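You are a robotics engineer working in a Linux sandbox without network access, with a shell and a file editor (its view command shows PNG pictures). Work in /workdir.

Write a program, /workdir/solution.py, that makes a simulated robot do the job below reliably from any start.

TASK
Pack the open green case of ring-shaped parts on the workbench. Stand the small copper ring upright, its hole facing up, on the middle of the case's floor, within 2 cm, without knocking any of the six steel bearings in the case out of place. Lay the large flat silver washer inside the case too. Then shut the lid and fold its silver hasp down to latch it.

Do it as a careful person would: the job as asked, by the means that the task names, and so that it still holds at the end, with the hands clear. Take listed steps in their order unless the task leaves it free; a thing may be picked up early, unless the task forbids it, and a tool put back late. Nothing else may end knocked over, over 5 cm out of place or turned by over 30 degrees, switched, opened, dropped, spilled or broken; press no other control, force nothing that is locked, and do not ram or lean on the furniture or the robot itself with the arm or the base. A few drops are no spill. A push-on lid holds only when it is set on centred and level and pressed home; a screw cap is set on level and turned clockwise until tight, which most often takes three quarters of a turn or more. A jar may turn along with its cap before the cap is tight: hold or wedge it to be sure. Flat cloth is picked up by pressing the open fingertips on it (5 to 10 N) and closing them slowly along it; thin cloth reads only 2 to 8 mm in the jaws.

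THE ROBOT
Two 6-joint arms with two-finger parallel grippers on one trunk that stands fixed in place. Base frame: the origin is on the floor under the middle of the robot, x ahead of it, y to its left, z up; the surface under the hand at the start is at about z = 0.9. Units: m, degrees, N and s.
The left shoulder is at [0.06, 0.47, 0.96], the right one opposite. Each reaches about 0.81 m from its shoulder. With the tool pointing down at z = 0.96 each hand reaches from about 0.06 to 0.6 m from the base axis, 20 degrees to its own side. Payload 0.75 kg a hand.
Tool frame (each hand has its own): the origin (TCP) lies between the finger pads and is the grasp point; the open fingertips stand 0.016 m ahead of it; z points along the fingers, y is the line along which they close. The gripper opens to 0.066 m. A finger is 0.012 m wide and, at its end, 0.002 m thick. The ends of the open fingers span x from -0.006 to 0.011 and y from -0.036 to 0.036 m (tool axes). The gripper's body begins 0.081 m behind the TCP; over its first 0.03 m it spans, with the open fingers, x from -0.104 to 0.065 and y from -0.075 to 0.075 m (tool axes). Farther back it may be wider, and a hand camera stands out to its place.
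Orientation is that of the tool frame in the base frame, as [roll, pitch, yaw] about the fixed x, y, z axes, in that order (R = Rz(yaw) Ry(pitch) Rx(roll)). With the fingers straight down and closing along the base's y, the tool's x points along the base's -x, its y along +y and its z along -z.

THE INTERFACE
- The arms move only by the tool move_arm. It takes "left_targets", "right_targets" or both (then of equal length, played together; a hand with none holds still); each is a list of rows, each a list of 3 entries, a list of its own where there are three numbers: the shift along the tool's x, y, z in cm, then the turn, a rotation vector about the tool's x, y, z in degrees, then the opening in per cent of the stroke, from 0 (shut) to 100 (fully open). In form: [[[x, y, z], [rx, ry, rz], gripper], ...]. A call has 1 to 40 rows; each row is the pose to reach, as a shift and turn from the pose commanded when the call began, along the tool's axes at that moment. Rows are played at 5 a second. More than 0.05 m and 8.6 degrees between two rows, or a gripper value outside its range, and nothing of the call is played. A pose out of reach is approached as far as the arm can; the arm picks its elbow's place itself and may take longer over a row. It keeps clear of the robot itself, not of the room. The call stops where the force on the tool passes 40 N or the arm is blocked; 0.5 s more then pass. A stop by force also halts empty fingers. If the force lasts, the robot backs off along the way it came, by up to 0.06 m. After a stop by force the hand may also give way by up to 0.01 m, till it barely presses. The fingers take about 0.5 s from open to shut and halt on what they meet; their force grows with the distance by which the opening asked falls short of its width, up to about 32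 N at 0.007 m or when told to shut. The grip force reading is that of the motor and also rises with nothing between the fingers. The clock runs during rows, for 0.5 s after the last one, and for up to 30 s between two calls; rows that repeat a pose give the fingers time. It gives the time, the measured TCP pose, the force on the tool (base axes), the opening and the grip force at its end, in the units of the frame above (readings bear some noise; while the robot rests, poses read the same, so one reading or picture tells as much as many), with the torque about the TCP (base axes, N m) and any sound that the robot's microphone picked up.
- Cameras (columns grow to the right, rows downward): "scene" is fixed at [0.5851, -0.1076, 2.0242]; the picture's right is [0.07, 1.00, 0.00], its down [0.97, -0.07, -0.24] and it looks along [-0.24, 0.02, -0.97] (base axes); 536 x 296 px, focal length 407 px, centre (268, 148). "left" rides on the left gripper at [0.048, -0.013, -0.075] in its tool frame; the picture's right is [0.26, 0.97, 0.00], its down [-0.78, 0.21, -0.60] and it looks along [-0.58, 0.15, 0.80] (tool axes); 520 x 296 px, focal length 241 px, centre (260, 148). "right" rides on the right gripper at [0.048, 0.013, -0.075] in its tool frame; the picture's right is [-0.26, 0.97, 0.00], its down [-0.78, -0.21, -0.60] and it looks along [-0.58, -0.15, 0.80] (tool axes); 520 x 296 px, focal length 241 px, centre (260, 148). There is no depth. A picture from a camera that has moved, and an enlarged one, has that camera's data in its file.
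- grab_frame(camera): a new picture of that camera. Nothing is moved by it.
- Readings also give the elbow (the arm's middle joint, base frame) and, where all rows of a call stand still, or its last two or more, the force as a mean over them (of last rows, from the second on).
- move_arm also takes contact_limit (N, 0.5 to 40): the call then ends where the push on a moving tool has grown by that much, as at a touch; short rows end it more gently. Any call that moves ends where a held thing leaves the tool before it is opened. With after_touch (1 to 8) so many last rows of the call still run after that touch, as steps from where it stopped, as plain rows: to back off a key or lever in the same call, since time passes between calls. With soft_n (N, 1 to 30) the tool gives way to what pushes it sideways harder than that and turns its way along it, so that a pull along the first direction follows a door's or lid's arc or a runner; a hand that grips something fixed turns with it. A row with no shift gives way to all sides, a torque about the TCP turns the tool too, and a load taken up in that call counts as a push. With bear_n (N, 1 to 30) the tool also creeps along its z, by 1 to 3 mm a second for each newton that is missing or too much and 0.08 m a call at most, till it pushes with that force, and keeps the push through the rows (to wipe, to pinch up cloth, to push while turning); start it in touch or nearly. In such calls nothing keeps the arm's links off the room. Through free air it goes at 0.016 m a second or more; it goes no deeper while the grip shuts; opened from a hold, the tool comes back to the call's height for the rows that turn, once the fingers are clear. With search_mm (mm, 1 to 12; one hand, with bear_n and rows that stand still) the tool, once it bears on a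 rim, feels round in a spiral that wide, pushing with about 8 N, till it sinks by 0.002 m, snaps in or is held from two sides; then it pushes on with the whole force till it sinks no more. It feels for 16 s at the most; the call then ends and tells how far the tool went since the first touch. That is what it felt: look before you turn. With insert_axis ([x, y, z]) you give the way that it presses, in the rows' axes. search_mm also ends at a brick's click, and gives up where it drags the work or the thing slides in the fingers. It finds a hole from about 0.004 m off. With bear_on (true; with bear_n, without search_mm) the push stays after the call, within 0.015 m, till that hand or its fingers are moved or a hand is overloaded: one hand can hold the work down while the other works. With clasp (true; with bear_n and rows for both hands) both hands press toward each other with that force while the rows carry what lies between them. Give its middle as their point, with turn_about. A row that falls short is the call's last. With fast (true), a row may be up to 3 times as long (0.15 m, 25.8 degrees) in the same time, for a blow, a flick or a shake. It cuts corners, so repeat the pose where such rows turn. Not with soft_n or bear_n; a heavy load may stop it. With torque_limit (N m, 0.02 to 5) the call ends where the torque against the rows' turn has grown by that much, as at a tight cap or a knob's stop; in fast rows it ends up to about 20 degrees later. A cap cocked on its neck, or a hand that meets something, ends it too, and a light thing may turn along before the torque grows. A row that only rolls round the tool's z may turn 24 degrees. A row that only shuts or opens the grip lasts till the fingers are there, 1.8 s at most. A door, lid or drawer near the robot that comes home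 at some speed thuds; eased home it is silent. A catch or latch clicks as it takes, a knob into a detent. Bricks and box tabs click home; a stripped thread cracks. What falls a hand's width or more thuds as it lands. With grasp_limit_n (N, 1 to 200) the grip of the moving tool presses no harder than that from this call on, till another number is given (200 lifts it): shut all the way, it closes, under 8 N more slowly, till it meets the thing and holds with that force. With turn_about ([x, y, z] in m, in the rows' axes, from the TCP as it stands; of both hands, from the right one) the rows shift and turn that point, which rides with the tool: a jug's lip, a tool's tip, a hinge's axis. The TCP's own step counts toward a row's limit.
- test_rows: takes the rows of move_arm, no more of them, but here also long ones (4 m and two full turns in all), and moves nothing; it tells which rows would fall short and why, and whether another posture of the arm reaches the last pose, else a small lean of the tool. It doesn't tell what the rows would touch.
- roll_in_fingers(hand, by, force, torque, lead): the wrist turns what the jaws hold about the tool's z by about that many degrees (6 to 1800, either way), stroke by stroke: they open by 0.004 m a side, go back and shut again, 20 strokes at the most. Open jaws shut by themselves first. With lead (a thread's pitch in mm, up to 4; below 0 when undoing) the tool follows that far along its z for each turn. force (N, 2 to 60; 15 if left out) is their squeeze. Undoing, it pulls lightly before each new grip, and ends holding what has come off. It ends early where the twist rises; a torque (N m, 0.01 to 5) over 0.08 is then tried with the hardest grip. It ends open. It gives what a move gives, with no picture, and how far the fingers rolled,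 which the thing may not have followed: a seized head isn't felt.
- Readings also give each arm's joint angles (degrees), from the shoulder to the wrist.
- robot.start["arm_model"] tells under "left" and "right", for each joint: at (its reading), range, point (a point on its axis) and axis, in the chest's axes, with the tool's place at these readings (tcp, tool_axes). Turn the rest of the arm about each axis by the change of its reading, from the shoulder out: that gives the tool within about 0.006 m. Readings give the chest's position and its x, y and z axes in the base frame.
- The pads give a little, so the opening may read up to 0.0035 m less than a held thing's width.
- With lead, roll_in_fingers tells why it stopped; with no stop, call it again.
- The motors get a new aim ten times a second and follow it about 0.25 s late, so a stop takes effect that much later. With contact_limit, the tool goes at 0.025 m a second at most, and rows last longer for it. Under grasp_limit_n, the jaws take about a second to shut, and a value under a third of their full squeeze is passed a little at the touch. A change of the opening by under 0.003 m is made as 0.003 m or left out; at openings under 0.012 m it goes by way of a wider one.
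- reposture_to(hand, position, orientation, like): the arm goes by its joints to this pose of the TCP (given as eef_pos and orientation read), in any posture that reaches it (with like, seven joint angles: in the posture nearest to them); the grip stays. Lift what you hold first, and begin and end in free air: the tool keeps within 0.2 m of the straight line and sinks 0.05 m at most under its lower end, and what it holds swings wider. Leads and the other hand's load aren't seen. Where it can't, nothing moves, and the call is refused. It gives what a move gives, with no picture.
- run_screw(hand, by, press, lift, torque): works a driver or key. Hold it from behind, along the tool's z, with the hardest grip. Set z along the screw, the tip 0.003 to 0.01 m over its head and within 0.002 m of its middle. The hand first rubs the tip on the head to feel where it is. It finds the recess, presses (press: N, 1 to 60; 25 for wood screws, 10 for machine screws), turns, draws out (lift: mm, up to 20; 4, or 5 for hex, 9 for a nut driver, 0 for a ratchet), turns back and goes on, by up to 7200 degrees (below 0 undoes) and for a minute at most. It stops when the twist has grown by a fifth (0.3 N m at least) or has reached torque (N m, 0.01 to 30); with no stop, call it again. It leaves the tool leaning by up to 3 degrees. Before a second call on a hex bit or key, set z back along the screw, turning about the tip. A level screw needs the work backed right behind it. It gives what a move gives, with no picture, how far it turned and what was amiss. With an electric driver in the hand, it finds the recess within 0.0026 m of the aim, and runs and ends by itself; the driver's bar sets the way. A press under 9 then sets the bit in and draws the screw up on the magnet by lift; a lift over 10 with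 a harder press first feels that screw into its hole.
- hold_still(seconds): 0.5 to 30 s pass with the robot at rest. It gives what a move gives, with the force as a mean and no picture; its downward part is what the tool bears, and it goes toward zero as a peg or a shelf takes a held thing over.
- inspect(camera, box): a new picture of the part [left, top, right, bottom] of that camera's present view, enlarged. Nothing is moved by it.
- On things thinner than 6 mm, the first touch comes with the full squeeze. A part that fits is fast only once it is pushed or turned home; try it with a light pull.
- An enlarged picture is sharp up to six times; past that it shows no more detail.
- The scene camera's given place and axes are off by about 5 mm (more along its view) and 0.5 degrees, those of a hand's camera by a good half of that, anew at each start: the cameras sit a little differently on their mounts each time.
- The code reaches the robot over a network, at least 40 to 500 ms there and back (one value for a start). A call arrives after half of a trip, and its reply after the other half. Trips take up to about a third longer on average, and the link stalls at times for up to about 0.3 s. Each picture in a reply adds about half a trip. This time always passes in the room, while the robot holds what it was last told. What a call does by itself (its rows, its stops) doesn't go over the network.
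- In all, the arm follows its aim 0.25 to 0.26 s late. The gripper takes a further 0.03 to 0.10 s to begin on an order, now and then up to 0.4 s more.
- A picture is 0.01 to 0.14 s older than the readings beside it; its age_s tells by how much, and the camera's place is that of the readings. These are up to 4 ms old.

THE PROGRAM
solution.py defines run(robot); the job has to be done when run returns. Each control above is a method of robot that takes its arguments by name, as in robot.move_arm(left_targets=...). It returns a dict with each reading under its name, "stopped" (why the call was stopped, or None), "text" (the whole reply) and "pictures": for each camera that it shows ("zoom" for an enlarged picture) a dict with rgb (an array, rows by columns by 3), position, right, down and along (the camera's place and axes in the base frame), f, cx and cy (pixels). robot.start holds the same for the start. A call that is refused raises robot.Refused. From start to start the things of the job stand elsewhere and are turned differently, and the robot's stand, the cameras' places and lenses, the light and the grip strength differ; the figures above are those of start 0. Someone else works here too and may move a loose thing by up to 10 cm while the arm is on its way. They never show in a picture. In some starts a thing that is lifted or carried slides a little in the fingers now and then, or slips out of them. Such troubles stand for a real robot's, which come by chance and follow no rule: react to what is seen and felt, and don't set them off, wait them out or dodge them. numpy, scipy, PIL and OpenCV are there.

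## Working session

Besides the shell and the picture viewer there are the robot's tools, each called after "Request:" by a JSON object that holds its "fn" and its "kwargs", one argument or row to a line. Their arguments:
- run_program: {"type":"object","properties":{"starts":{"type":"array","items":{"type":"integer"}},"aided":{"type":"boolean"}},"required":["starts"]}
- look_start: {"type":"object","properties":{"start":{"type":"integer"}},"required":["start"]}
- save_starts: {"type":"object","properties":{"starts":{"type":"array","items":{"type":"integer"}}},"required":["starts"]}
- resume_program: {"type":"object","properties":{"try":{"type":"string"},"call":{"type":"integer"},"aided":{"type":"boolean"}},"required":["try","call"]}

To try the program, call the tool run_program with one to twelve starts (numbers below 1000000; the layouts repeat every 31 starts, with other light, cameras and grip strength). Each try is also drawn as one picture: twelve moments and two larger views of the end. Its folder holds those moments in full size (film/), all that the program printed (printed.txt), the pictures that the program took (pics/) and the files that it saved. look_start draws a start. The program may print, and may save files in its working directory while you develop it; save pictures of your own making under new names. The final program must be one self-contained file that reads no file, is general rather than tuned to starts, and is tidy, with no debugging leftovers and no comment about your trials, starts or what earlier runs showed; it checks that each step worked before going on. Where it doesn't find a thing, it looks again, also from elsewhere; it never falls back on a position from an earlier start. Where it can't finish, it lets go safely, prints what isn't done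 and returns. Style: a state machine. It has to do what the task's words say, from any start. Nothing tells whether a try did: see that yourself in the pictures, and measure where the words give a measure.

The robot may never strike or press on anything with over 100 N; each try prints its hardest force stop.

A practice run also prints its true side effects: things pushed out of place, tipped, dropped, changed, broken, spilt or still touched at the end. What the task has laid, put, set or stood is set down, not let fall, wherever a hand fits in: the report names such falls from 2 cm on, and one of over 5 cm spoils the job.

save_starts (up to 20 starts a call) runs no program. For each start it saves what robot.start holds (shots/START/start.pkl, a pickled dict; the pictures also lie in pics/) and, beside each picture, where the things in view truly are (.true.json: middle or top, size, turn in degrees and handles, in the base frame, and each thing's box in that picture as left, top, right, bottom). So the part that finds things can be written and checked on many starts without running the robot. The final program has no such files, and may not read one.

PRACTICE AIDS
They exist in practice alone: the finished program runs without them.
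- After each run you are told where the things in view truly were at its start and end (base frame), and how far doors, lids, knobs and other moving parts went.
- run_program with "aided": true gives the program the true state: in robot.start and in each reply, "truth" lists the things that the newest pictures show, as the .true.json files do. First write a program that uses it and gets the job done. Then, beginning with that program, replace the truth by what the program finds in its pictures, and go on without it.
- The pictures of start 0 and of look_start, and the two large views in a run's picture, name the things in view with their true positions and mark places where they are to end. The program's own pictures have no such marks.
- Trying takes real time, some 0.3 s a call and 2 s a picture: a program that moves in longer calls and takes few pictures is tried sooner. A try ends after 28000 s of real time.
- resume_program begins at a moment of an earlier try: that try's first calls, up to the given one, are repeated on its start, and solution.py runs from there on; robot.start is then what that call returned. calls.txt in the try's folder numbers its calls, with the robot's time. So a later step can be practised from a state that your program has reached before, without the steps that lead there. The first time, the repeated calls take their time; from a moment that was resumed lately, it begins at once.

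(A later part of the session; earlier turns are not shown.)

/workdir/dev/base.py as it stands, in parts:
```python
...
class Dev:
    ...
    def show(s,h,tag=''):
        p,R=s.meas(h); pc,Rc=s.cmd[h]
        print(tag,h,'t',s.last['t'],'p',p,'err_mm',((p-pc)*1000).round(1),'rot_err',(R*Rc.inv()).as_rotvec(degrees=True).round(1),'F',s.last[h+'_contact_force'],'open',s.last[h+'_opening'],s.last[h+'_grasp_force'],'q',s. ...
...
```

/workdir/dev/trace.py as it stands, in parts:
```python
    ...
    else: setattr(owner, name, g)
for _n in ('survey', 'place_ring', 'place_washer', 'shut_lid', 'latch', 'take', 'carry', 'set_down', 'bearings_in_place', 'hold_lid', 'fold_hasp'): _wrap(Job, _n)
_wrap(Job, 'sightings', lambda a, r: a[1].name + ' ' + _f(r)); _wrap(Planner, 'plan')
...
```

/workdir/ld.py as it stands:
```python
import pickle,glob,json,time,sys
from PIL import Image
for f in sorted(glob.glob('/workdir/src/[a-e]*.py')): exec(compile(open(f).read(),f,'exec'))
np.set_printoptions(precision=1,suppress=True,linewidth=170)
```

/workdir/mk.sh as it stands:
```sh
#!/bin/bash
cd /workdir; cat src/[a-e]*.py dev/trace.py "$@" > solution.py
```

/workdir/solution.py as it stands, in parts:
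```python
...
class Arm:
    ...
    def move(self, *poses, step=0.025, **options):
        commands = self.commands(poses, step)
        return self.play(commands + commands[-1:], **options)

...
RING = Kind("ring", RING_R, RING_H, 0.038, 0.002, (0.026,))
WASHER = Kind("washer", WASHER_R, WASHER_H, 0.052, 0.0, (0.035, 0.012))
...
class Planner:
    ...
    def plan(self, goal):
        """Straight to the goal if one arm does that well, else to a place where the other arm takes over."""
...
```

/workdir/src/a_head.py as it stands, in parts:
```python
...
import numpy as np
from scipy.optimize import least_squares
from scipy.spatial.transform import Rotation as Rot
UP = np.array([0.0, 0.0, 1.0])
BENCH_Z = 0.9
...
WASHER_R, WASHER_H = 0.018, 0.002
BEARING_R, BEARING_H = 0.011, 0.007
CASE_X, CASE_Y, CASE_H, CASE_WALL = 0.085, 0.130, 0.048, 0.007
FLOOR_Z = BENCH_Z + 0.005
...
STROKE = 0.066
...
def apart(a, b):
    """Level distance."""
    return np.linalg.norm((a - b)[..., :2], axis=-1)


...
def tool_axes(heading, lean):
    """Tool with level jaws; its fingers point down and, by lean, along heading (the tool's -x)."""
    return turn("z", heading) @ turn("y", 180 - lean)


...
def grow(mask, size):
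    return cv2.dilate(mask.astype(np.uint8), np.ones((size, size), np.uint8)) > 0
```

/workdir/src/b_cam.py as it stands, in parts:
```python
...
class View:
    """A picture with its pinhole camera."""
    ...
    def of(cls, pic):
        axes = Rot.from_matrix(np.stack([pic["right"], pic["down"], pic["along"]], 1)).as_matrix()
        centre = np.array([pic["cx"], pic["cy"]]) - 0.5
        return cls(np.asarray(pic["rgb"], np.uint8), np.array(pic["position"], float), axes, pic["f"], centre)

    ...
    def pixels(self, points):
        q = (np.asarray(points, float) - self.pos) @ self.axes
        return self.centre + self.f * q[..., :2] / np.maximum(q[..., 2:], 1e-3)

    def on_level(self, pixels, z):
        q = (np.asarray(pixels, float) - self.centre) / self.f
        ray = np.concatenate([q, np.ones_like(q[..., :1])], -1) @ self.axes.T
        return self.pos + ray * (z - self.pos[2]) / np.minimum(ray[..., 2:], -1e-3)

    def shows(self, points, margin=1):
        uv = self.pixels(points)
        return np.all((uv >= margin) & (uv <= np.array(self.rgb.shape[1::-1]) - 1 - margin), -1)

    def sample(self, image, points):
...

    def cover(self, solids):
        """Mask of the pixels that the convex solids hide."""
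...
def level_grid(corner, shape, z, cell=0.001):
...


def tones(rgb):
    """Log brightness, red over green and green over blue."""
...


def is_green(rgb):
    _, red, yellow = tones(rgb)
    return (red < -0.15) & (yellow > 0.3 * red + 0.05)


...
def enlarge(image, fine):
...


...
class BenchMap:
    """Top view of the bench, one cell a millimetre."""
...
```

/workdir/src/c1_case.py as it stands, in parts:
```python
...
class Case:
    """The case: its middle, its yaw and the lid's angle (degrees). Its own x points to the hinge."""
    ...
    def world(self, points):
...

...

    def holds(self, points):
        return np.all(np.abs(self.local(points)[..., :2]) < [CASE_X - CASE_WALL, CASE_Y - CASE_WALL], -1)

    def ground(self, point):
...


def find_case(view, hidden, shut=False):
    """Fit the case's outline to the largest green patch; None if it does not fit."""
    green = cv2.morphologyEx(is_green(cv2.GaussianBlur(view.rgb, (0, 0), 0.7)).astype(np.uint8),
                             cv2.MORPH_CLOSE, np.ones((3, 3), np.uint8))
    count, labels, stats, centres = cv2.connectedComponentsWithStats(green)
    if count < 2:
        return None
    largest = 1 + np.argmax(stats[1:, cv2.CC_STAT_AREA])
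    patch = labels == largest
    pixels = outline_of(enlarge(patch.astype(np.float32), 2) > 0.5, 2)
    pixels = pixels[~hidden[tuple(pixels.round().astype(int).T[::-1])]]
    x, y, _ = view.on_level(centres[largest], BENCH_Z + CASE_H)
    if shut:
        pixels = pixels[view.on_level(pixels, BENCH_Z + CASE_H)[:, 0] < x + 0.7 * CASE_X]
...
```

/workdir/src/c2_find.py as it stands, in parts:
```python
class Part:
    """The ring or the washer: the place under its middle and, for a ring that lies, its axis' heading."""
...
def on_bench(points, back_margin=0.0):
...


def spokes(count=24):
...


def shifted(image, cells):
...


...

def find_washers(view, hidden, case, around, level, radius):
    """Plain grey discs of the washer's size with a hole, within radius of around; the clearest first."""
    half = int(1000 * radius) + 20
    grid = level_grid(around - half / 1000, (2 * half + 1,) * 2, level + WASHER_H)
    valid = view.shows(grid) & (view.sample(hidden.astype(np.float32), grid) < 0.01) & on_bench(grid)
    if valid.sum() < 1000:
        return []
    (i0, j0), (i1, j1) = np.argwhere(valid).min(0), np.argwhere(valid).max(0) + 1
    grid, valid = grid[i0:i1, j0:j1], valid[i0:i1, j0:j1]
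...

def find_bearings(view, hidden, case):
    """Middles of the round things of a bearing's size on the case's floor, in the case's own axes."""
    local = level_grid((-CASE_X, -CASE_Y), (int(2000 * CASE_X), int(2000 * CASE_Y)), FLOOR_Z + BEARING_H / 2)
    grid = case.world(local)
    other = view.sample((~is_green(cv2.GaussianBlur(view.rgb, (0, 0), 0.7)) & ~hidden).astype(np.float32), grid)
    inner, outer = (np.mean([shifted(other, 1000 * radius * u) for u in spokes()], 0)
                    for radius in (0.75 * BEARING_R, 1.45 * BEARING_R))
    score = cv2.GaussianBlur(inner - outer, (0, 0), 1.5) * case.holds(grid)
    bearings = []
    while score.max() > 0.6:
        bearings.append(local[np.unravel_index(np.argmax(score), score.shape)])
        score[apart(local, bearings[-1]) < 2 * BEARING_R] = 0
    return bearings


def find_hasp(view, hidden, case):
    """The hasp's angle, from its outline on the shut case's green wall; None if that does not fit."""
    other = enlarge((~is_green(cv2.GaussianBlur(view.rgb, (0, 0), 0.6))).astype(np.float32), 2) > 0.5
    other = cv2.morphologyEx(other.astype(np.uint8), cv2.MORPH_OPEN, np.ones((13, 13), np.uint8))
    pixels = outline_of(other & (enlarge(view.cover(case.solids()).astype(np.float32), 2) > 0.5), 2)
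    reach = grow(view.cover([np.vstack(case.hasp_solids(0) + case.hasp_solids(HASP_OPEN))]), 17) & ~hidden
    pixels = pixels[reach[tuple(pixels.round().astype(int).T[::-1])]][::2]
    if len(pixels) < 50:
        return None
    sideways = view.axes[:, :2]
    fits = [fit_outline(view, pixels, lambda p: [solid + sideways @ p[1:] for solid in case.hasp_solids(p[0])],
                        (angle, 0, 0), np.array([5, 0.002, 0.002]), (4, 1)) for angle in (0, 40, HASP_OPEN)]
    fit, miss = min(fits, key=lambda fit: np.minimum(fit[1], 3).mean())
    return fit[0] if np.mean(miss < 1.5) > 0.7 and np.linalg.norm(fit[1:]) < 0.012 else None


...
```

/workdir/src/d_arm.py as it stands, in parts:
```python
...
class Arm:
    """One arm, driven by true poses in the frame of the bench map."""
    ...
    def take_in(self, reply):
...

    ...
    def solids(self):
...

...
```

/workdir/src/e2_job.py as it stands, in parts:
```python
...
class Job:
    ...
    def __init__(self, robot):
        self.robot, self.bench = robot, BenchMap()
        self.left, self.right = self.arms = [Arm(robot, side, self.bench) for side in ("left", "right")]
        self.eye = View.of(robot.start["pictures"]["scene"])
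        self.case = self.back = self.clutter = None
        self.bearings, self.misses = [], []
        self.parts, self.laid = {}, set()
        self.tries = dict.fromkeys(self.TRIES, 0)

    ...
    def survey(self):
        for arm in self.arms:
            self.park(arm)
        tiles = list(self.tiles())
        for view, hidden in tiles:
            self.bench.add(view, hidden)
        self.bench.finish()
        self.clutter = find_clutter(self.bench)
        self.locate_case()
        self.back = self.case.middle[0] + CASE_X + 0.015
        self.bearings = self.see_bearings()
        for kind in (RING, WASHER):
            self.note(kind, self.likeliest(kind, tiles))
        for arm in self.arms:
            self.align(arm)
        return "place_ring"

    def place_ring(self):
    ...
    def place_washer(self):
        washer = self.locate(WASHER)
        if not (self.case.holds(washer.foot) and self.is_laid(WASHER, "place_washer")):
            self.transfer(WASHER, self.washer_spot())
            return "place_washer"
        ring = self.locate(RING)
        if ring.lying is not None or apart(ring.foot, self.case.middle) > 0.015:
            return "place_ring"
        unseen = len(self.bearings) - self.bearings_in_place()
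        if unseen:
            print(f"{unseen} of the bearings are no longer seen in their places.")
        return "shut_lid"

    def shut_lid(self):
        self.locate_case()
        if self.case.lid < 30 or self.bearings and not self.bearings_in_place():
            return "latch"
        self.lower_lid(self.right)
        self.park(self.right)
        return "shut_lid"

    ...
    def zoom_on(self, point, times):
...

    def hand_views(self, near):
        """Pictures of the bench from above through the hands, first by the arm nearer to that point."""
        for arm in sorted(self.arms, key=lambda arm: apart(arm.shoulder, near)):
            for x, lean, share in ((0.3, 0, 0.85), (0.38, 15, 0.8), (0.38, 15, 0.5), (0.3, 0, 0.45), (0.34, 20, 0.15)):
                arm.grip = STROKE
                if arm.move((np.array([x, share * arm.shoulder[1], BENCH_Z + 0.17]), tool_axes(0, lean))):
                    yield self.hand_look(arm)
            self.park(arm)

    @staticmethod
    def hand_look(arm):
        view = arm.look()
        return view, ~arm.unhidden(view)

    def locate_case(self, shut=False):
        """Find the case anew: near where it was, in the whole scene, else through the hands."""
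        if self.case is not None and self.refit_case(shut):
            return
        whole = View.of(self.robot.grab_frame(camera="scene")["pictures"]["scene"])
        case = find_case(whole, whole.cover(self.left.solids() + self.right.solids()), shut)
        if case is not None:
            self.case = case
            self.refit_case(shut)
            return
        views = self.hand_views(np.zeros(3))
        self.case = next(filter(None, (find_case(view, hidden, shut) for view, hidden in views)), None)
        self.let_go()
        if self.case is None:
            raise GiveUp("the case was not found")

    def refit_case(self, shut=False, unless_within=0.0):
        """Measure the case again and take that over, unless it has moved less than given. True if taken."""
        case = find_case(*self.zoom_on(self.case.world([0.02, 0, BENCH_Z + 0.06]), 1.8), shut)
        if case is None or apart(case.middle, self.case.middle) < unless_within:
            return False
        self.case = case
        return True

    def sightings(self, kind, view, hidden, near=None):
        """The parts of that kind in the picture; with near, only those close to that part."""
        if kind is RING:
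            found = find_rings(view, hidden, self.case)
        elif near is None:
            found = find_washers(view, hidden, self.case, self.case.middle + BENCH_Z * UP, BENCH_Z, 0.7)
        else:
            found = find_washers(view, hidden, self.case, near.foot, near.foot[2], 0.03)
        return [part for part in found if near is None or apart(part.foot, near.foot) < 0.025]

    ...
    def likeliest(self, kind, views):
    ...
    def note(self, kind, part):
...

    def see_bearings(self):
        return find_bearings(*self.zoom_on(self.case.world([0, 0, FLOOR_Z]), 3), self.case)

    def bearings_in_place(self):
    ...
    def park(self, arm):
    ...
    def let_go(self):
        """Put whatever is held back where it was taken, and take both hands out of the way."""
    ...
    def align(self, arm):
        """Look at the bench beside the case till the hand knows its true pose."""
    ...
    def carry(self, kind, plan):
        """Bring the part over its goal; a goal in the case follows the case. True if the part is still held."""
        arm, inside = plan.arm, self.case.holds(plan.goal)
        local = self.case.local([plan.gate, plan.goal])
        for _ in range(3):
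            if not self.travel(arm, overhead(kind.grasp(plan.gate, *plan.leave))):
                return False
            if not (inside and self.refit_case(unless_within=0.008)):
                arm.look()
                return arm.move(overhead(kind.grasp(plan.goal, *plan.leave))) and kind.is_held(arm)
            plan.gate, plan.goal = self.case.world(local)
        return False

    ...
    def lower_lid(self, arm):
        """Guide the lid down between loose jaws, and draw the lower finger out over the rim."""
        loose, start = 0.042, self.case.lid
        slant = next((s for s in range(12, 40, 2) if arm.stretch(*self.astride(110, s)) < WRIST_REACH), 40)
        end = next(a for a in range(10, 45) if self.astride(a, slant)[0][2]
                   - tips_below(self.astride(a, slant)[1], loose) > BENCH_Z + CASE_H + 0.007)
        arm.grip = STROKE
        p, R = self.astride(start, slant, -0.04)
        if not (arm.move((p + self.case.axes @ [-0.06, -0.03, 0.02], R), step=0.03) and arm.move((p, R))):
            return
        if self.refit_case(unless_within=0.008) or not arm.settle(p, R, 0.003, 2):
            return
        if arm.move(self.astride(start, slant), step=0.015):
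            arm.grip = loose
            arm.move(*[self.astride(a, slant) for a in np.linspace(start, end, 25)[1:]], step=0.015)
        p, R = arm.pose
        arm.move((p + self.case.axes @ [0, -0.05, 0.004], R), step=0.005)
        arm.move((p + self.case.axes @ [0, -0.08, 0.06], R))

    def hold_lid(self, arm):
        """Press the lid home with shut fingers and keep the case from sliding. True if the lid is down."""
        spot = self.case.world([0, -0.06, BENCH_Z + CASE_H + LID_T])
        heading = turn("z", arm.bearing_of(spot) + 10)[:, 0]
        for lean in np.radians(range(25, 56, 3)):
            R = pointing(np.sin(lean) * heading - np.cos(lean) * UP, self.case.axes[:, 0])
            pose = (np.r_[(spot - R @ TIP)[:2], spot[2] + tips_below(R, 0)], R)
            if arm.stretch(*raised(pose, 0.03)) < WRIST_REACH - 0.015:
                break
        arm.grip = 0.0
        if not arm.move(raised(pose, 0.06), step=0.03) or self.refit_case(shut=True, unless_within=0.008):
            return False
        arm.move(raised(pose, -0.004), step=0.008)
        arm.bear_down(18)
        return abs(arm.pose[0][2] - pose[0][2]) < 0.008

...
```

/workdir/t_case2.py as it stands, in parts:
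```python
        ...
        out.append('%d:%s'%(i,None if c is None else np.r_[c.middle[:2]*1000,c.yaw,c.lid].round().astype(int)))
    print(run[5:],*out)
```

View /workdir/my/a.png

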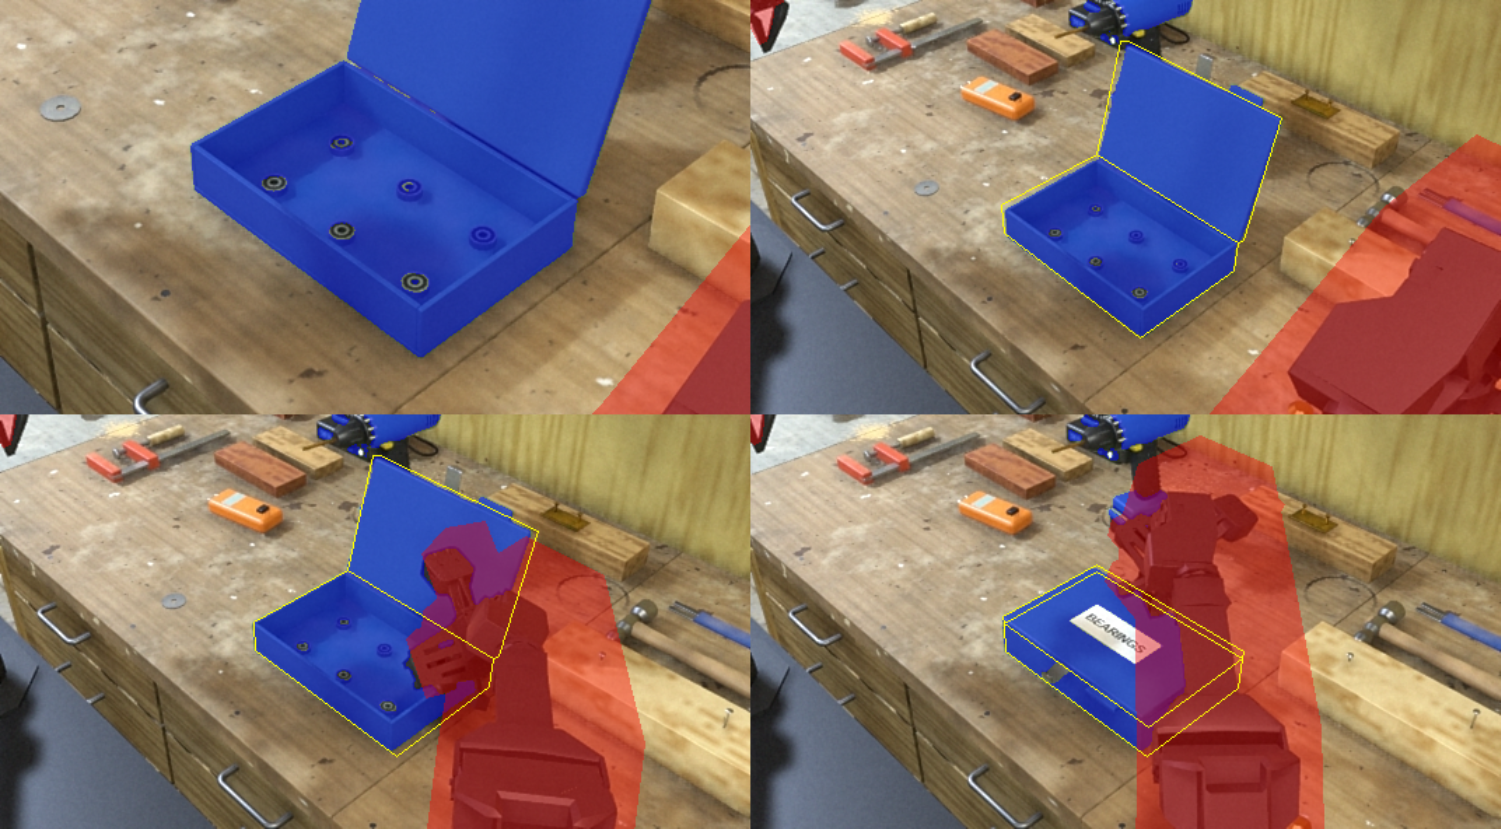

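```bash
cd /workdir && python - <<'EOF'
p='src/c2_find.py'; s=open(p).read()
a=s.index("def find_bearings("); b=s.index("def find_hasp(")
s=s[:a]+'''def find_bearings(view, hidden, case):
    """Middles of the dark or grey discs of a bearing's size on the case's floor, in the case's own axes."""
    local = level_grid((-CASE_X, -CASE_Y), (int(2000 * CASE_X), int(2000 * CASE_Y)), FLOOR_Z + 0.8 * BEARING_H)
    grid = case.world(local)
    light, red, _ = (view.sample(tone, grid) for tone in tones(cv2.GaussianBlur(view.rgb, (0, 0), 0.7)))
    darker, greyer = median_filter(light, 41) - light, red - median_filter(red, 41)
    other = np.clip(np.maximum(np.abs(darker) / 0.5, greyer / 0.3), 0, 1)
    inner, outer = ([shifted(other, 1000 * radius * u) for u in spokes()] for radius in (0.7 * BEARING_R, 1.5 * BEARING_R))
    score = cv2.GaussianBlur(np.percentile(inner, 25, axis=0) - np.median(outer, 0), (0, 0), 1.5)
    score *= case.holds(grid) & view.shows(grid) & ~grow(view.sample(hidden.astype(np.float32), grid) > 0.5, 15)
    bearings = []
    while score.max() > 0.3:
        bearings.append(local[np.unravel_index(np.argmax(score), score.shape)]); SC.append(score.max())
        score[apart(local, bearings[-1]) < 2 * BEARING_R] = 0
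    return bearings


'''+s[b:]
open(p,'w').write(s)
p='src/a_head.py'; s=open(p).read()
s=s.replace("from scipy.optimize","from scipy.ndimage import median_filter\nfrom scipy.optimize")
open(p,'w').write(s)
EOF
cat > t_b3.py <<'EOF'
exec(open('ld.py').read())
import re
SC=[]
class R:
    def __init__(s,st): s.start=st
nom=np.array([(x,y,0) for x in(-.04,.035) for y in(-.08,0,.08)])
for run in sorted(sum([glob.glob('runs/%s*'%a) for a in sys.argv[1:]],[])):
    log=pickle.load(open(run+'/log.pkl','rb')); T=open(run+'/trace.txt').read()
    arms=[Arm(R(log[0][2]),side,BenchMap()) for side in ('left','right')]
    out=[]
    for m in list(re.finditer(r'(\d+) t\d+ find_bearings',T))[:4]:
        i=int(m.group(1)); c=list(re.finditer(r'find_case Case\(\[ *([\d.-]+) +([\d.-]+) *\] ([\d.-]+)',T[:m.start()]))[-1]
        case=Case(float(c.group(1))/1000,float(c.group(2))/1000,float(c.group(3)),110)
        last=[l[2] for l in log[:i] if 'left_eef_pos' in l[2]][-1]
        for a in arms: a.take_in(last)
        v=View.of(log[i][2]['pictures']['zoom']); SC.clear(); t0=time.time()
        B=find_bearings(v,v.cover(arms[0].solids()+arms[1].solids()),case); dt=time.time()-t0
        ok=[apart(nom,b).min()<0.012 for b in B]
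        out.append('%d %.2f %s|'%(sum(ok),min([s for s,o in zip(SC,ok) if o],default=0),' '.join('(%d,%d %.2f)'%(b[0]*1000,b[1]*1000,s) for b,s,o in zip(B,SC,ok) if not o)))
    print(run[5:],*out,'%.1fs'%dt)
EOF
python t_b3.py 022 018 016
```

```text
016_start0 6 0.66 (-78,-32 0.58) (-78,51 0.57) (-78,28 0.54) (-78,-55 0.51) (-78,83 0.41) (-78,-93 0.36) (-73,-121 0.35) (-78,-6 0.30)| 6 0.70 (2,-2 0.82) (-78,-42 0.57) (-78,-65 0.56) (-78,41 0.54) (-77,18 0.48) (-78,-90 0.44) (-78,84 0.42) (-8,49 0.40)| 6 0.70 (2,-2 0.81) (-78,35 0.61) (-78,-42 0.55) (-78,-92 0.51) (-78,-67 0.50) (-8,49 0.41) (-77,13 0.38) (-78,84 0.37) (-78,-20 0.34)| 1.3s
016_start11 6 0.80 (-76,22 0.38) (-72,122 0.34)| 6 0.78 (2,0 0.89) (-75,-37 0.32)| 6 0.78 (2,0 0.89) (-72,122 0.36) (-76,20 0.35)| 0 0.00 (19,55 0.42) (-20,55 0.42) (-20,-56 0.33) (18,-57 0.31)| 1.6s
016_start12 6 0.65 (-75,39 0.86) (-76,16 0.80) (-76,-39 0.80) (-75,-61 0.75) (-75,111 0.66) (-76,-111 0.64) (-77,-89 0.64) (-75,89 0.60) (-77,-17 0.59) (-76,61 0.41)| 6 0.68 (2,-1 0.88) (-76,43 0.84) (-76,-23 0.79) (-76,20 0.79) (-75,-45 0.78) (-76,-111 0.69) (-77,-67 0.64) (-76,-89 0.62) (-76,110 0.61) (-76,88 0.60) (-77,-1 0.60) (-10,51 0.44)| 6 0.67 (2,-1 0.89) (-76,42 0.84) (-76,-23 0.80) (-75,-45 0.79) (-76,19 0.77) (-76,-110 0.69) (-76,-67 0.65) (-76,110 0.61) (-76,88 0.59) (-10,51 0.44) (-77,64 0.30)| 0 0.00 (19,57 0.53) (-18,57 0.38) (-19,-53 0.38) (19,-53 0.37)| 1.5s
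016_start16 6 0.77 (-76,18 0.85) (-76,46 0.84) (-76,-16 0.81) (-76,-38 0.77) (-77,98 0.72) (-77,-61 0.66) (-77,-83 0.62) (-76,76 0.48) (-76,120 0.43) (-30,-121 0.42) (-8,-120 0.40)| 6 0.76 (-76,14 0.85) (-76,46 0.84) (2,-1 0.83) (-76,-17 0.82) (-77,93 0.74) (-77,-39 0.72) (-77,-83 0.65) (-76,114 0.62) (-76,-61 0.59) (-45,-121 0.48) (-11,-120 0.47) (-76,69 0.44) (-7,49 0.37)| 6 0.74 (-76,15 0.86) (2,-2 0.83) (-76,-20 0.83) (-76,42 0.82) (-76,92 0.72) (-77,-42 0.69) (-77,-84 0.66) (-75,113 0.62) (-76,65 0.48) (-12,-120 0.48) (-44,-121 0.46) (-7,49 0.38)| 1.2s
016_start3 6 0.68 (-78,5 0.43) (-72,121 0.41) (-78,-44 0.41) (-78,-18 0.39) (-9,-116 0.37) (-78,28 0.35) (-77,90 0.33) (-47,-123 0.30)| 6 0.66 (1,0 0.86) (-78,-3 0.43) (-2,-117 0.42) (-78,-38 0.41) (-78,24 0.40) (-77,89 0.39) (-72,121 0.38) (-24,-120 0.35) (-11,49 0.30)| 6 0.66 (1,0 0.87) (-78,-3 0.43) (-4,-118 0.41) (-78,23 0.41) (-78,-37 0.40) (-72,121 0.36) (-77,87 0.34) (-26,-120 0.32) (-8,54 0.31)| 1.2s
016_start5 6 0.62 (-77,39 0.47) (-76,109 0.47) (-77,-44 0.39) (-77,14 0.37) (-77,87 0.36) (-77,-8 0.31)| 6 0.63 (-1,-1 0.90) (-76,38 0.58) (-77,105 0.44) (-77,-44 0.39) (-77,-1 0.37) (-77,60 0.35) (-77,82 0.35)| 6 0.63 (-1,-1 0.90) (-76,42 0.64) (-77,19 0.49) (-77,-36 0.48) (-77,93 0.44) (-75,121 0.39) (-78,-78 0.30)| 1.3s
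016_start7 6 0.68 (-76,-35 0.58) (-77,17 0.55) (-76,-57 0.54) (-77,93 0.53) (-76,43 0.51) (-77,-12 0.46) (-77,-79 0.40) (-76,66 0.33)| 6 0.69 (-1,1 0.90) (-76,24 0.56) (-77,-78 0.55) (-77,94 0.53) (-76,-31 0.50) (-76,47 0.48) (-77,-55 0.47) (-9,52 0.37) (-77,3 0.36)| 6 0.70 (-1,1 0.89) (-77,-60 0.57) (-76,22 0.56) (-77,-82 0.53) (-77,-30 0.51) (-77,94 0.50) (-76,45 0.47) (-9,52 0.38) (-77,1 0.33)| 0 0.00 (17,56 0.56) (17,-54 0.35) (-21,-54 0.34)| 1.5s
016_start9 6 0.66 (-76,42 0.84) (-76,19 0.79) (-76,-95 0.78) (-76,-55 0.74) (-76,89 0.71) (-76,-33 0.69) (-76,112 0.65) (-77,-2 0.48) (-77,64 0.33)| 6 0.69 (1,6 0.91) (-76,21 0.86) (-76,44 0.85) (-75,-70 0.76) (-76,-48 0.73) (-77,91 0.71) (-76,112 0.64) (-76,-102 0.64) (-77,0 0.58) (-76,-25 0.45) (-76,67 0.33)| 6 0.68 (1,7 0.91) (-76,42 0.86) (-76,19 0.84) (-75,-69 0.76) (-76,-47 0.72) (-77,91 0.71) (-76,-102 0.64) (-76,112 0.64) (-77,-2 0.53) (-77,-25 0.43) (-76,65 0.35)| 1.2s
018_start10 6 0.53 (-73,121 0.59) (-78,28 0.53) (-78,-37 0.49) (-77,50 0.45) (-77,99 0.43) (-78,-15 0.38) (-78,-62 0.38)| 6 0.55 (2,-3 0.89) (-77,38 0.51) (-78,-45 0.49) (-72,121 0.47) (-78,15 0.39) (-78,-68 0.37) (-9,43 0.34) (-77,99 0.34) (-78,-7 0.32)| 6 0.54 (2,-4 0.90) (-73,121 0.54) (-77,50 0.53) (-77,20 0.43) (-78,-47 0.42) (-78,-71 0.37) (-78,-24 0.37) (-9,43 0.34) (-77,99 0.31)| 0 0.00 (16,49 0.59) (17,-61 0.32)| 1.5s
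018_start11 6 0.80 (-76,22 0.37) (-72,122 0.33) (-75,-45 0.30)| 6 0.80 (1,1 0.89) (-76,20 0.38) (-72,122 0.33)| 6 0.80 (2,2 0.89) (-75,-38 0.35) (-76,26 0.34)| 0 0.00 (-20,55 0.43) (19,55 0.41) (-20,-56 0.31)| 1.6s
018_start13 6 0.70 (-77,112 0.60) (-77,70 0.58) (-77,40 0.51) (-77,-41 0.39) (-77,-64 0.34) (-77,17 0.32) (-77,-114 0.30)| 6 0.73 (2,1 0.91) (-77,112 0.56) (-77,70 0.55) (-77,45 0.49) (-77,-53 0.40) (-77,22 0.36) (-11,52 0.34) (-77,-75 0.30)| 6 0.72 (2,1 0.90) (-77,112 0.59) (-77,70 0.55) (-77,45 0.49) (-78,-41 0.37) (-77,-63 0.37) (-78,23 0.36) (-12,51 0.34)| 0 0.00 (25,54 0.53) (-12,54 0.50) (25,-57 0.35) (-12,-57 0.35)| 1.6s
018_start14 5 0.50 (34,65 0.76) (-77,-68 0.59) (-71,57 0.55) (-77,-97 0.43)| 6 0.48 (-3,-10 0.88) (-76,-45 0.60) (-71,56 0.46) (-77,-97 0.45) (-12,41 0.39) (-77,-74 0.37) (-77,107 0.36)| 6 0.47 (-3,-10 0.87) (-76,-46 0.57) (-71,57 0.53) (-77,-83 0.47) (-12,42 0.39) (-78,79 0.38) (-78,109 0.34)| 0 0.00 (-77,-89 0.54) (32,95 0.52) (-77,83 0.30)| 1.4s
018_start17 6 0.78 (-77,27 0.44) (-77,94 0.39) (-77,1 0.38) (-77,57 0.37) (-77,-27 0.35) (-74,122 0.34)| 6 0.79 (-1,-1 0.87) (-77,91 0.43) (-77,53 0.36) (-76,112 0.35) (-78,-60 0.33) (-77,-33 0.33) (-77,27 0.31) (-78,-9 0.30) (4,43 0.30)| 6 0.78 (-1,-2 0.87) (-77,91 0.42) (-74,112 0.37) (-77,-33 0.33) (-78,-64 0.32) (-77,60 0.32) (-77,27 0.30) (4,43 0.30)| 1.2s
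018_start18 6 0.78 (-76,44 0.86) (-76,12 0.84) (-76,-36 0.83) (-76,-13 0.81) (-4,-119 0.75) (-37,-119 0.64) (-77,-82 0.63) (-76,111 0.63) (-76,-59 0.62) (-76,89 0.58)| 6 0.77 (-76,10 0.85) (2,0 0.85) (-76,-33 0.83) (-76,34 0.83) (-35,-119 0.76) (-6,-119 0.71) (-76,110 0.70) (-77,55 0.68) (-76,-85 0.67) (-76,-55 0.63) (-76,88 0.62) (-76,-115 0.41) (-7,46 0.37)| 6 0.77 (-76,10 0.86) (2,0 0.85) (-76,33 0.82) (-76,-34 0.82) (-76,-11 0.78) (-35,-119 0.76) (-5,-119 0.73) (-76,110 0.69) (-77,54 0.69) (-76,-85 0.66) (-77,-56 0.63) (-76,87 0.62) (-76,-116 0.44) (-7,46 0.37)| 0 0.00 (-20,56 0.49) (19,56 0.48) (18,-54 0.40)| 1.4s
018_start2 6 0.63 (-76,38 0.86) (-76,-38 0.79) (-77,15 0.77) (-77,-60 0.70) (-77,-93 0.68) (-76,111 0.68) (-76,89 0.62) (-76,-115 0.57) (-77,-16 0.53) (-77,60 0.39)| 6 0.64 (2,2 0.83) (-76,42 0.82) (-76,-23 0.80) (-76,-56 0.80) (-77,-78 0.69) (-76,-108 0.68) (-76,111 0.68) (-76,89 0.60) (-77,19 0.57) (-76,65 0.37) (-10,51 0.33)| 6 0.67 (2,2 0.83) (-76,45 0.82) (-76,-55 0.81) (-76,-25 0.79) (-76,-108 0.70) (-77,-77 0.70) (-76,111 0.68) (-77,90 0.61) (-76,22 0.60) (-76,-3 0.60) (-10,51 0.33) (-75,67 0.33)| 0 0.00 (20,61 0.49) (-17,61 0.42) (-18,-50 0.38) (19,-51 0.35)| 1.6s
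018_start4 6 0.78 (-78,-52 0.48) (-78,-28 0.48) (-78,17 0.46) (-78,40 0.42) (-78,-89 0.37) (-10,-121 0.34) (-77,87 0.33)| 6 0.78 (1,2 0.88) (-78,-52 0.50) (-78,35 0.49) (-78,-28 0.46) (-77,13 0.43) (-78,-89 0.40) (7,-19 0.38) (-9,53 0.35) (-78,84 0.34)| 6 0.79 (1,2 0.87) (-78,-52 0.48) (-78,17 0.46) (-78,-27 0.42) (-78,40 0.42) (7,-19 0.38) (-9,54 0.35) (-78,-74 0.35)| 0 0.00 (13,63 0.38) (-24,63 0.37) (13,-49 0.32)| 1.5s
022_start14 5 0.51 (34,65 0.76) (-77,-67 0.59) (-71,59 0.55) (-77,-97 0.44) (-77,81 0.36)| 6 0.46 (-4,-9 0.85) (-77,-52 0.57) (-71,59 0.50) (-77,-97 0.49) (-78,110 0.44) (-10,41 0.40) (-77,80 0.37) (-77,-74 0.34)| 6 0.47 (-3,-9 0.85) (-76,-50 0.58) (-70,59 0.52) (-70,-97 0.47) (-78,107 0.43) (-77,79 0.37) (-10,41 0.36) (-77,-76 0.35)| 0 0.00 (19,95 0.52) (19,-16 0.31)| 1.4s
022_start42 6 0.71 | 6 0.71 (3,2 0.92)| 6 0.70 (3,2 0.92)| 0 0.00 (35,53 0.61) (-2,53 0.57) (35,-57 0.41) (-2,-59 0.40) (-78,-4 0.39)| 1.4s
022_start45 6 0.61 | 5 0.63 (4,10 0.85) (-5,42 0.33) (62,93 0.33)| 5 0.66 (5,10 0.85) (62,93 0.33) (-5,42 0.33)| 0 0.00 (56,95 0.50) (-63,37 0.42) (17,-19 0.40) (58,-18 0.39) (16,95 0.30)| 1.4s
022_start62 6 0.62 | 6 0.65 (-1,-1 0.92) (-9,51 0.39)| 6 0.65 (-1,-1 0.91) (-9,51 0.41)| 0 0.00 (15,53 0.56) (-23,-57 0.39) (15,-57 0.38) (-23,54 0.32)| 1.4s
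022_start67 6 0.65 (-76,44 0.81) (-76,-53 0.80) (-76,21 0.78) (-77,-31 0.69) (-76,111 0.68) (-77,90 0.64) (-76,-75 0.61) (-76,-98 0.53) (-76,-1 0.50)| 6 0.67 (2,-1 0.91) (-76,44 0.81) (-76,21 0.78) (-76,-41 0.76) (-77,-63 0.72) (-76,111 0.65) (-77,-85 0.61) (-77,90 0.58) (-76,-1 0.58) (-72,-116 0.43) (-77,66 0.32) (-8,51 0.31)| 6 0.66 (2,-1 0.92) (-76,44 0.80) (-76,21 0.77) (-76,-45 0.76) (-76,-71 0.73) (-76,111 0.61) (-77,90 0.59) (-77,0 0.56) (-77,-23 0.55) (-77,-93 0.51) (-73,-116 0.43) (-77,66 0.32)| 0 0.00 (18,59 0.38) (-22,59 0.31)| 1.4s
022_start75 5 0.52 (34,66 0.76) (-78,-65 0.57) (-67,-97 0.48) (-70,62 0.43)| 5 0.42 (1,5 0.86) (34,66 0.72) (-78,-50 0.44) (-67,-98 0.40) (-69,60 0.38)| 5 0.43 (1,5 0.86) (34,66 0.73) (-77,-46 0.46) (-70,63 0.39) (-68,-98 0.38)| 0 0.00 (13,92 0.41) (-26,101 0.33)| 1.2s
022_start76 4 0.48 (-77,114 0.49) (-77,80 0.48) (-77,-51 0.40) (37,-20 0.34) (36,62 0.32) (-69,57 0.32)| 3 0.64 (2,28 0.92) (1,5 0.55) (-77,-50 0.50) (-41,-11 0.47) (-78,26 0.43) (-77,78 0.38) (37,-19 0.38) (-76,109 0.34)| 4 0.48 (2,28 0.92) (1,7 0.56) (-77,-50 0.51) (-78,26 0.43) (-77,79 0.42) (-76,109 0.40) (37,-19 0.38)| 1.1s
022_start80 6 0.80 (-76,13 0.86) (-76,39 0.86) (-6,-119 0.86) (-76,-10 0.83) (-75,-35 0.82) (-76,111 0.78) (-76,-57 0.76) (-76,-81 0.72) (-76,89 0.70) (-28,-121 0.68) (-77,61 0.53) (-76,-117 0.38) (-50,-121 0.31)| 6 0.81 (-76,41 0.87) (2,2 0.87) (-76,14 0.85) (-76,-30 0.83) (-75,-7 0.80) (2,-119 0.80) (-76,-52 0.80) (-75,112 0.79) (-19,-121 0.72) (-76,90 0.72) (-76,-82 0.67) (-41,-121 0.66) (-77,63 0.51) (-76,-116 0.37) (-9,53 0.32)| 6 0.80 (-76,40 0.87) (2,2 0.86) (-76,17 0.86) (-76,-5 0.83) (-76,-41 0.82) (2,-119 0.80) (-75,111 0.78) (-76,-64 0.72) (-19,-121 0.72) (-76,90 0.71) (-77,-86 0.65) (-43,-121 0.63) (-77,62 0.55) (-76,-117 0.36) (-9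,53 0.33)| 1.1s
```

```bash
cd /workdir && python - <<'EOF'
p='src/c2_find.py'; s=open(p).read()
a=s.index("def find_washers("); b=s.index("def find_hasp(")
s=s[:a]+'''class Edges:
    """The edges of light and colour on a level grid of millimetres."""

    def __init__(self, view, grid, valid):
        light, self.red, yellow = (view.sample(tone, grid) for tone in tones(cv2.GaussianBlur(view.rgb, (0, 0), 0.7)))
        di, dj = np.gradient(np.stack([light, 2.5 * self.red, 1.5 * yellow], -1), axis=(0, 1))
        weight = ~grow(~valid, 3)
        self.even, self.mixed, self.total = (cv2.GaussianBlur(t.sum(-1) * weight, (0, 0), 0.8)
                                             for t in (di * di - dj * dj, 2 * di * dj, di * di + dj * dj))

    def circle(self, radius):
        """For each spoke, the strength of the edge that runs round every cell at that radius."""
        radial = [shifted((c * c - s * s) * self.even + 2 * c * s * self.mixed, 1000 * radius * np.array([c, s]))
                  for c, s in spokes()]
        return np.sqrt(np.maximum(radial, 0))


def in_sight(view, hidden, grid):
    return view.shows(grid) & (view.sample(hidden.astype(np.float32), grid) < 0.01)


def find_washers(view, hidden, case, around, level, radius):
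    """Plain grey discs of the washer's size with a hole, within radius of around; the clearest first."""
    half = int(1000 * radius) + 20
    grid = level_grid(around - half / 1000, (2 * half + 1,) * 2, level + WASHER_H)
    valid = in_sight(view, hidden, grid) & on_bench(grid)
    if valid.sum() < 1000:
        return []
    (i0, j0), (i1, j1) = np.argwhere(valid).min(0), np.argwhere(valid).max(0) + 1
    grid, valid = grid[i0:i1, j0:j1], valid[i0:i1, j0:j1]
    edges = Edges(view, grid, valid)
    rim = np.sort(edges.circle(0.98 * WASHER_R), 0)[4:12].mean(0)
    face = np.sqrt(np.median([shifted(edges.total, 600 * WASHER_R * u) for u in spokes(12)], 0))
    score = rim / (face + 0.006) * valid
    washers = []
    for _ in range(4):
        i, j = np.unravel_index(np.argmax(score), score.shape)
        if score[i, j] < 1.2:
            break
        distance = apart(grid, grid[i, j])
        holed = np.sqrt(edges.total[distance < 0.005].mean()) > 1.8 * (face[i, j] + 0.006)
        if holed and abs(np.median(edges.red[valid & (distance < WASHER_R - 0.003)])) < 0.22:
            top = view.on_level(view.pixels(grid[i, j]), case.ground(grid[i, j]) + WASHER_H)
            washers.append(Part(top - UP * WASHER_H, clarity=score[i, j]))
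        score[distance < 2 * WASHER_R] = 0
    return washers


def find_bearings(view, hidden, case):
    """Middles of the nested circles of a bearing's size on the case's floor, in the case's own axes."""
    local = level_grid((-CASE_X, -CASE_Y), (int(2000 * CASE_X), int(2000 * CASE_Y)), FLOOR_Z + BEARING_H)
    grid = case.world(local)
    edges = Edges(view, grid, in_sight(view, hidden, grid))
    rings = np.mean([edges.circle(share * BEARING_R) for share in (0.4, 0.6, 0.8, 1.0)], 0)
    score = np.sort(rings, 0)[2:10].mean(0) * case.holds(grid)
    bearings = []
    while score.max() > 0.012:
        bearings.append(local[np.unravel_index(np.argmax(score), score.shape)]); SC.append(score.max())
        score[apart(local, bearings[-1]) < 2 * BEARING_R] = 0
    return bearings


'''+s[b:]
open(p,'w').write(s)
p='src/a_head.py'; s=open(p).read()
s=s.replace("from scipy.ndimage import median_filter\n","")
open(p,'w').write(s)
p='t_b3.py'; s=open(p).read()
a=s.index("        out.append("); b=s.index("    print(run")
s=s[:a]+'''        bad=[(s,b) for b,s,o in zip(B,SC,ok) if not o and (len(out)==0 or apart(b,np.zeros(3))>0.015)]
        out.append('%d %.3f %s|'%(sum(ok),min([s for s,o in zip(SC,ok) if o],default=0),' '.join('(%d,%d %.3f)'%(b[0]*1000,b[1]*1000,s) for s,b in bad[:1])))
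'''+s[b:]
s=s.replace("[:4]:","[:4]:\n        if len(out)==2: out.append(''); continue").replace(",'%.1fs'%dt","")
open(p,'w').write(s)
EOF
python t_b3.py 022 018 016
```

```text
016_start0 6 0.368 (-71,115 0.073)| 6 0.351 (-1,43 0.087)| 
016_start11 6 0.331 (-72,-115 0.064)| 6 0.328 (-3,46 0.072)|  0 0.000 (-1,-32 0.145)|
016_start12 6 0.359 (-75,-118 0.056)| 6 0.357 (-3,45 0.083)|  0 0.000 (0,-30 0.203)|
016_start16 6 0.322 (-74,118 0.062)| 6 0.327 (-1,44 0.065)| 
016_start3 6 0.344 (-73,118 0.043)| 6 0.347 (-1,47 0.071)| 
016_start5 6 0.303 (-75,114 0.058)| 6 0.308 (-2,47 0.065)| 
016_start7 6 0.326 (-74,-117 0.048)| 6 0.324 (-2,45 0.070)|  0 0.000 (-2,-30 0.170)|
016_start9 6 0.281 (-75,-111 0.040)| 6 0.291 (2,-46 0.060)| 
018_start10 6 0.326 (-72,115 0.039)| 6 0.325 (-3,36 0.067)|  0 0.000 (-3,-37 0.146)|
018_start11 6 0.329 (-72,-115 0.062)| 6 0.326 (-3,45 0.064)|  0 0.000 (1,45 0.146)|
018_start13 6 0.290 (-76,120 0.036)| 6 0.277 (-5,45 0.060)|  0 0.000 (5,-32 0.157)|
018_start14 6 0.237 (-75,-94 0.067)| 6 0.228 (-75,-97 0.078)|  0 0.000 (10,84 0.101)|
018_start17 6 0.268 (-75,-115 0.043)| 6 0.266 (-2,49 0.057)| 
018_start18 6 0.317 (-73,115 0.042)| 6 0.313 (-1,40 0.067)|  0 0.000 (-1,-30 0.159)|
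018_start2 6 0.274 (-73,115 0.064)| 6 0.279 (-4,45 0.062)|  0 0.000 (1,-25 0.133)|
018_start4 6 0.363 (-74,-116 0.054)| 6 0.362 (-2,47 0.081)|  0 0.000 (-5,-25 0.167)|
022_start14 6 0.239 (-74,-96 0.070)| 6 0.216 (-75,-97 0.075)|  0 0.000 (-2,83 0.097)|
022_start42 6 0.269 (60,51 0.017)| 6 0.278 (4,53 0.064)|  0 0.000 (16,-34 0.193)|
022_start45 6 0.089 (53,41 0.014)| 5 0.132 (63,93 0.081)|  2 0.055 (37,37 0.045)|
022_start62 6 0.317 (-77,-118 0.045)| 6 0.311 (-2,45 0.062)|  0 0.000 (-5,45 0.156)|
022_start67 6 0.261 (-75,120 0.062)| 6 0.262 (-74,-120 0.058)|  0 0.000 (-2,-28 0.097)|
022_start75 6 0.281 (-73,-97 0.044)| 6 0.278 (-74,-96 0.056)|  0 0.000 (-6,81 0.158)|
022_start76 4 0.098 (-75,-48 0.071)| 4 0.088 (2,26 0.304)| 
022_start80 6 0.312 (-74,119 0.057)| 6 0.304 (-2,47 0.070)| 
```

```bash
cd /workdir && python - <<'EOF'
p='src/c2_find.py'; s=open(p).read()
a=s.index("    edges = Edges(view, grid, in_sight(view, hidden, grid))"); b=s.index("def find_hasp(")
s=s[:a]+'''    over_wall = case.holds(view.on_level(view.pixels(grid), BENCH_Z + CASE_H))
    edges = Edges(view, grid, in_sight(view, hidden, grid) & case.holds(grid) & over_wall)
    rings = np.mean([edges.circle(share * BEARING_R) for share in (0.4, 0.6, 0.8, 1.0)], 0)
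    score = np.sort(rings, 0)[2:10].mean(0) * case.holds(grid, 0.7 * BEARING_R)
    least, bearings = max(0.05, 0.25 * score.max()), []
    while score.max() > least:
        bearings.append(local[np.unravel_index(np.argmax(score), score.shape)])
        score[apart(local, bearings[-1]) < 2 * BEARING_R] = 0
    return bearings


'''+s[b:]
open(p,'w').write(s)

p='src/c1_case.py'; s=open(p).read()
s=s.replace('''    def holds(self, points):
        return np.all(np.abs(self.local(points)[..., :2]) < [CASE_X - CASE_WALL, CASE_Y - CASE_WALL], -1)''','''    def holds(self, points, margin=0.0):
        return np.all(np.abs(self.local(points)[..., :2]) + CASE_WALL + margin < [CASE_X, CASE_Y], -1)''')
open(p,'w').write(s)

p='src/a_head.py'; s=open(p).read()
s=s.replace("BEARING_R, BEARING_H = 0.011, 0.007\n","BEARING_R, BEARING_H, BEARING_COUNT = 0.011, 0.007, 6\n")
s+='''

def shrink_specks(mask, size):
    """The mask without its parts that are thinner than size."""
    return cv2.morphologyEx(mask.astype(np.uint8), cv2.MORPH_OPEN, np.ones((size, size), np.uint8)) > 0
'''.replace('shrink_specks','despeckle') if False else ''
s=s.rstrip('\n')+'''


def without_specks(mask, size):
    return cv2.morphologyEx(mask.astype(np.uint8), cv2.MORPH_OPEN, np.ones((size, size), np.uint8)) > 0


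'''
open(p,'w').write(s)

p='src/b_cam.py'; s=open(p).read()
s=s.replace('''def is_green(rgb):
    _, red, yellow = tones(rgb)
''','''def is_green(rgb):
    _, red, yellow = tones(cv2.GaussianBlur(rgb, (0, 0), 0.7))
''')
open(p,'w').write(s)
p='src/c1_case.py'; s=open(p).read()
s=s.replace('''    green = cv2.morphologyEx(is_green(cv2.GaussianBlur(view.rgb, (0, 0), 0.7)).astype(np.uint8),
                             cv2.MORPH_CLOSE, np.ones((3, 3), np.uint8))
    count, labels, stats, centres = cv2.connectedComponentsWithStats(green)
''','''    green = ~without_specks(~is_green(view.rgb), 3)
    count, labels, stats, centres = cv2.connectedComponentsWithStats(green.astype(np.uint8))
''')
open(p,'w').write(s)
p='src/c2_find.py'; s=open(p).read()
s=s.replace('''    other = enlarge((~is_green(cv2.GaussianBlur(view.rgb, (0, 0), 0.6))).astype(np.float32), 2) > 0.5
    other = cv2.morphologyEx(other.astype(np.uint8), cv2.MORPH_OPEN, np.ones((13, 13), np.uint8))
''','''    other = without_specks(enlarge((~is_green(view.rgb)).astype(np.float32), 2) > 0.5, 13)
''')
open(p,'w').write(s)

p='src/e2_job.py'; s=open(p).read()
def rep(a,b):
    global s
    assert s.count(a)==1,a
    s=s.replace(a,b)
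rep('''        self.case = self.back = self.clutter = None
        self.bearings, self.misses = [], []
''','''        self.case = self.case_seen = self.back = self.clutter = None
        self.bearings, self.bearings_in_view, self.misses = [], 0, []
''')
rep('''        self.bearings = self.see_bearings()
        for kind in (RING, WASHER):
            self.note(kind, self.likeliest(kind, tiles))
        for arm in self.arms:
            self.align(arm)
''','''        for kind in (RING, WASHER):
            self.note(kind, self.likeliest(kind, tiles))
        for arm in self.arms:
            self.align(arm)
        self.locate_bearings()
''')
rep('''        unseen = len(self.bearings) - self.bearings_in_place()
        if unseen:
''','''        unseen = self.bearings_in_view - self.bearings_in_place()
        if unseen > 0:
''')
rep('''        if self.case.lid < 30 or self.bearings and not self.bearings_in_place():''','''        if self.case.lid < 30 or self.bearings_in_place() < self.bearings_in_view / 2:''')
a=s.index("    def hand_views(self, near):"); b=s.index("    @staticmethod\n    def hand_look")
s=s[:a]+'''    def hand_views(self, near):
        """Pictures of the bench and into the case through the hands, first from nearest to that point."""
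        for arm in sorted(self.arms, key=lambda arm: apart(arm.shoulder, near)):
            side = np.sign(arm.shoulder[1])
            places = [(x, side * y, lean) for x, lean in ((0.29, 0), (0.38, 15)) for y in (0.39, 0.22)] + [(0.29, 0, 5)]
            if self.case is not None:
                places.append((self.case.middle[0] - 0.07, self.case.middle[1] + 0.05 * side, 15))
            for x, y, lean in sorted(places, key=lambda place: apart(np.array(place), near)):
                arm.grip = STROKE
                if arm.move((np.array([x, y, BENCH_Z + 0.17]), tool_axes(0, lean))):
                    yield self.hand_look(arm)
            self.park(arm)

'''+s[b:]
a=s.index("    def refit_case(self"); b=s.index("    def sightings(")
s=s[:a]+'''    def refit_case(self, shut=False):
        """Measure the case closely, near where it was. True if it is there."""
        point = self.case.world([0.02, 0, BENCH_Z + 0.06])
        view, hidden = self.zoom_on(point, 1.8)
        case = find_case(view, hidden, shut)
        if case is not None:
            self.case, self.case_seen = case, (point, grow(is_green(view.rgb) | hidden, 5))
        return case is not None

    def case_has_moved(self):
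        """True if green shows where there was none when the case was last measured."""
        if self.case_seen is None:
            return False
        point, before = self.case_seen
        view, hidden = self.zoom_on(point, 1.8)
        return without_specks(is_green(view.rgb) & ~before & ~hidden, 3).sum() > 100

'''+s[b:]
rep('''    def see_bearings(self):
''','''    def locate_bearings(self):
        """Find all the bearings; the hands look for those that the scene camera does not show."""
        self.bearings = self.see_bearings()[:BEARING_COUNT]
        self.bearings_in_view = len(self.bearings)
        views = self.hand_views(self.case.middle)
        while len(self.bearings) < BEARING_COUNT and (view := next(views, None)):
            self.bearings += [bearing for bearing in find_bearings(*view, self.case)
                              if all(apart(bearing, known) > 2 * BEARING_R for known in self.bearings)]
        self.let_go()

    def see_bearings(self):
''')
rep('''            if not (inside and self.refit_case(unless_within=0.008)):
''','''            if not (inside and self.case_has_moved()):
''')
rep('''            plan.gate, plan.goal = self.case.world(local)
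''','''            self.park(arm)
            self.refit_case()
            plan.gate, plan.goal = self.case.world(local)
''')
rep("if self.refit_case(unless_within=0.008) or not","if self.case_has_moved() or not")
rep("or self.refit_case(shut=True, unless_within=0.008):","or self.case_has_moved():")
rep('''        whole = View.of(''','''        self.case_seen = None
        whole = View.of(''')
open(p,'w').write(s)
p='dev/trace.py'; s=open(p).read()
s=s.replace("'bearings_in_place', 'hold_lid'","'bearings_in_place', 'case_has_moved', 'hold_lid'")
open(p,'w').write(s)
p='t_b3.py'; s=open(p).read()
s=s.replace("B=find_bearings(v,v.cover(arms[0].solids()+arms[1].solids()),case);","B=find_bearings(v,v.cover(arms[0].solids()+arms[1].solids()),case); SC[:]=[0]*len(B);")
s=s.replace("'%d %.3f %s|'%(sum(ok),min([s for s,o in zip(SC,ok) if o],default=0),' '.join('(%d,%d %.3f)'%(b[0]*1000,b[1]*1000,s) for s,b in bad[:1]))","'%d+%d'%(sum(ok),len(bad))")
s=s.replace("print(run[5:],*out)","print(run[14:],*out,end=' | ')")
open(p,'w').write(s)
EOF
./mk.sh; python t_b3.py 022 018; python --version; grep -n "def turn\|^def grow" -A3 solution.py | head -5; grep -c . solution.py
```

```text
10 6+0 6+0  0+2 | 11 6+0 6+0  0+2 | 13 6+0 6+0  0+2 | 14 6+0 6+0  0+2 | 17 6+0 6+0  | 18 6+0 6+0  0+2 | 2 6+0 6+0  0+2 | 4 6+0 6+0  0+2 | 14 6+0 6+0  0+2 | 42 6+0 6+0  0+3 | 45 6+0 5+1  2+0 | 62 6+0 6+0  0+2 | 67 6+0 6+0  0+2 | 75 6+0 6+0  0+2 | 76 4+0 4+1  | 80 6+0 6+0  | Python 3.13.15
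47:def turn(axis, degrees):
48-    return Rot.from_euler(axis, degrees, degrees=True).as_matrix()
49-
50-
--
1259
```

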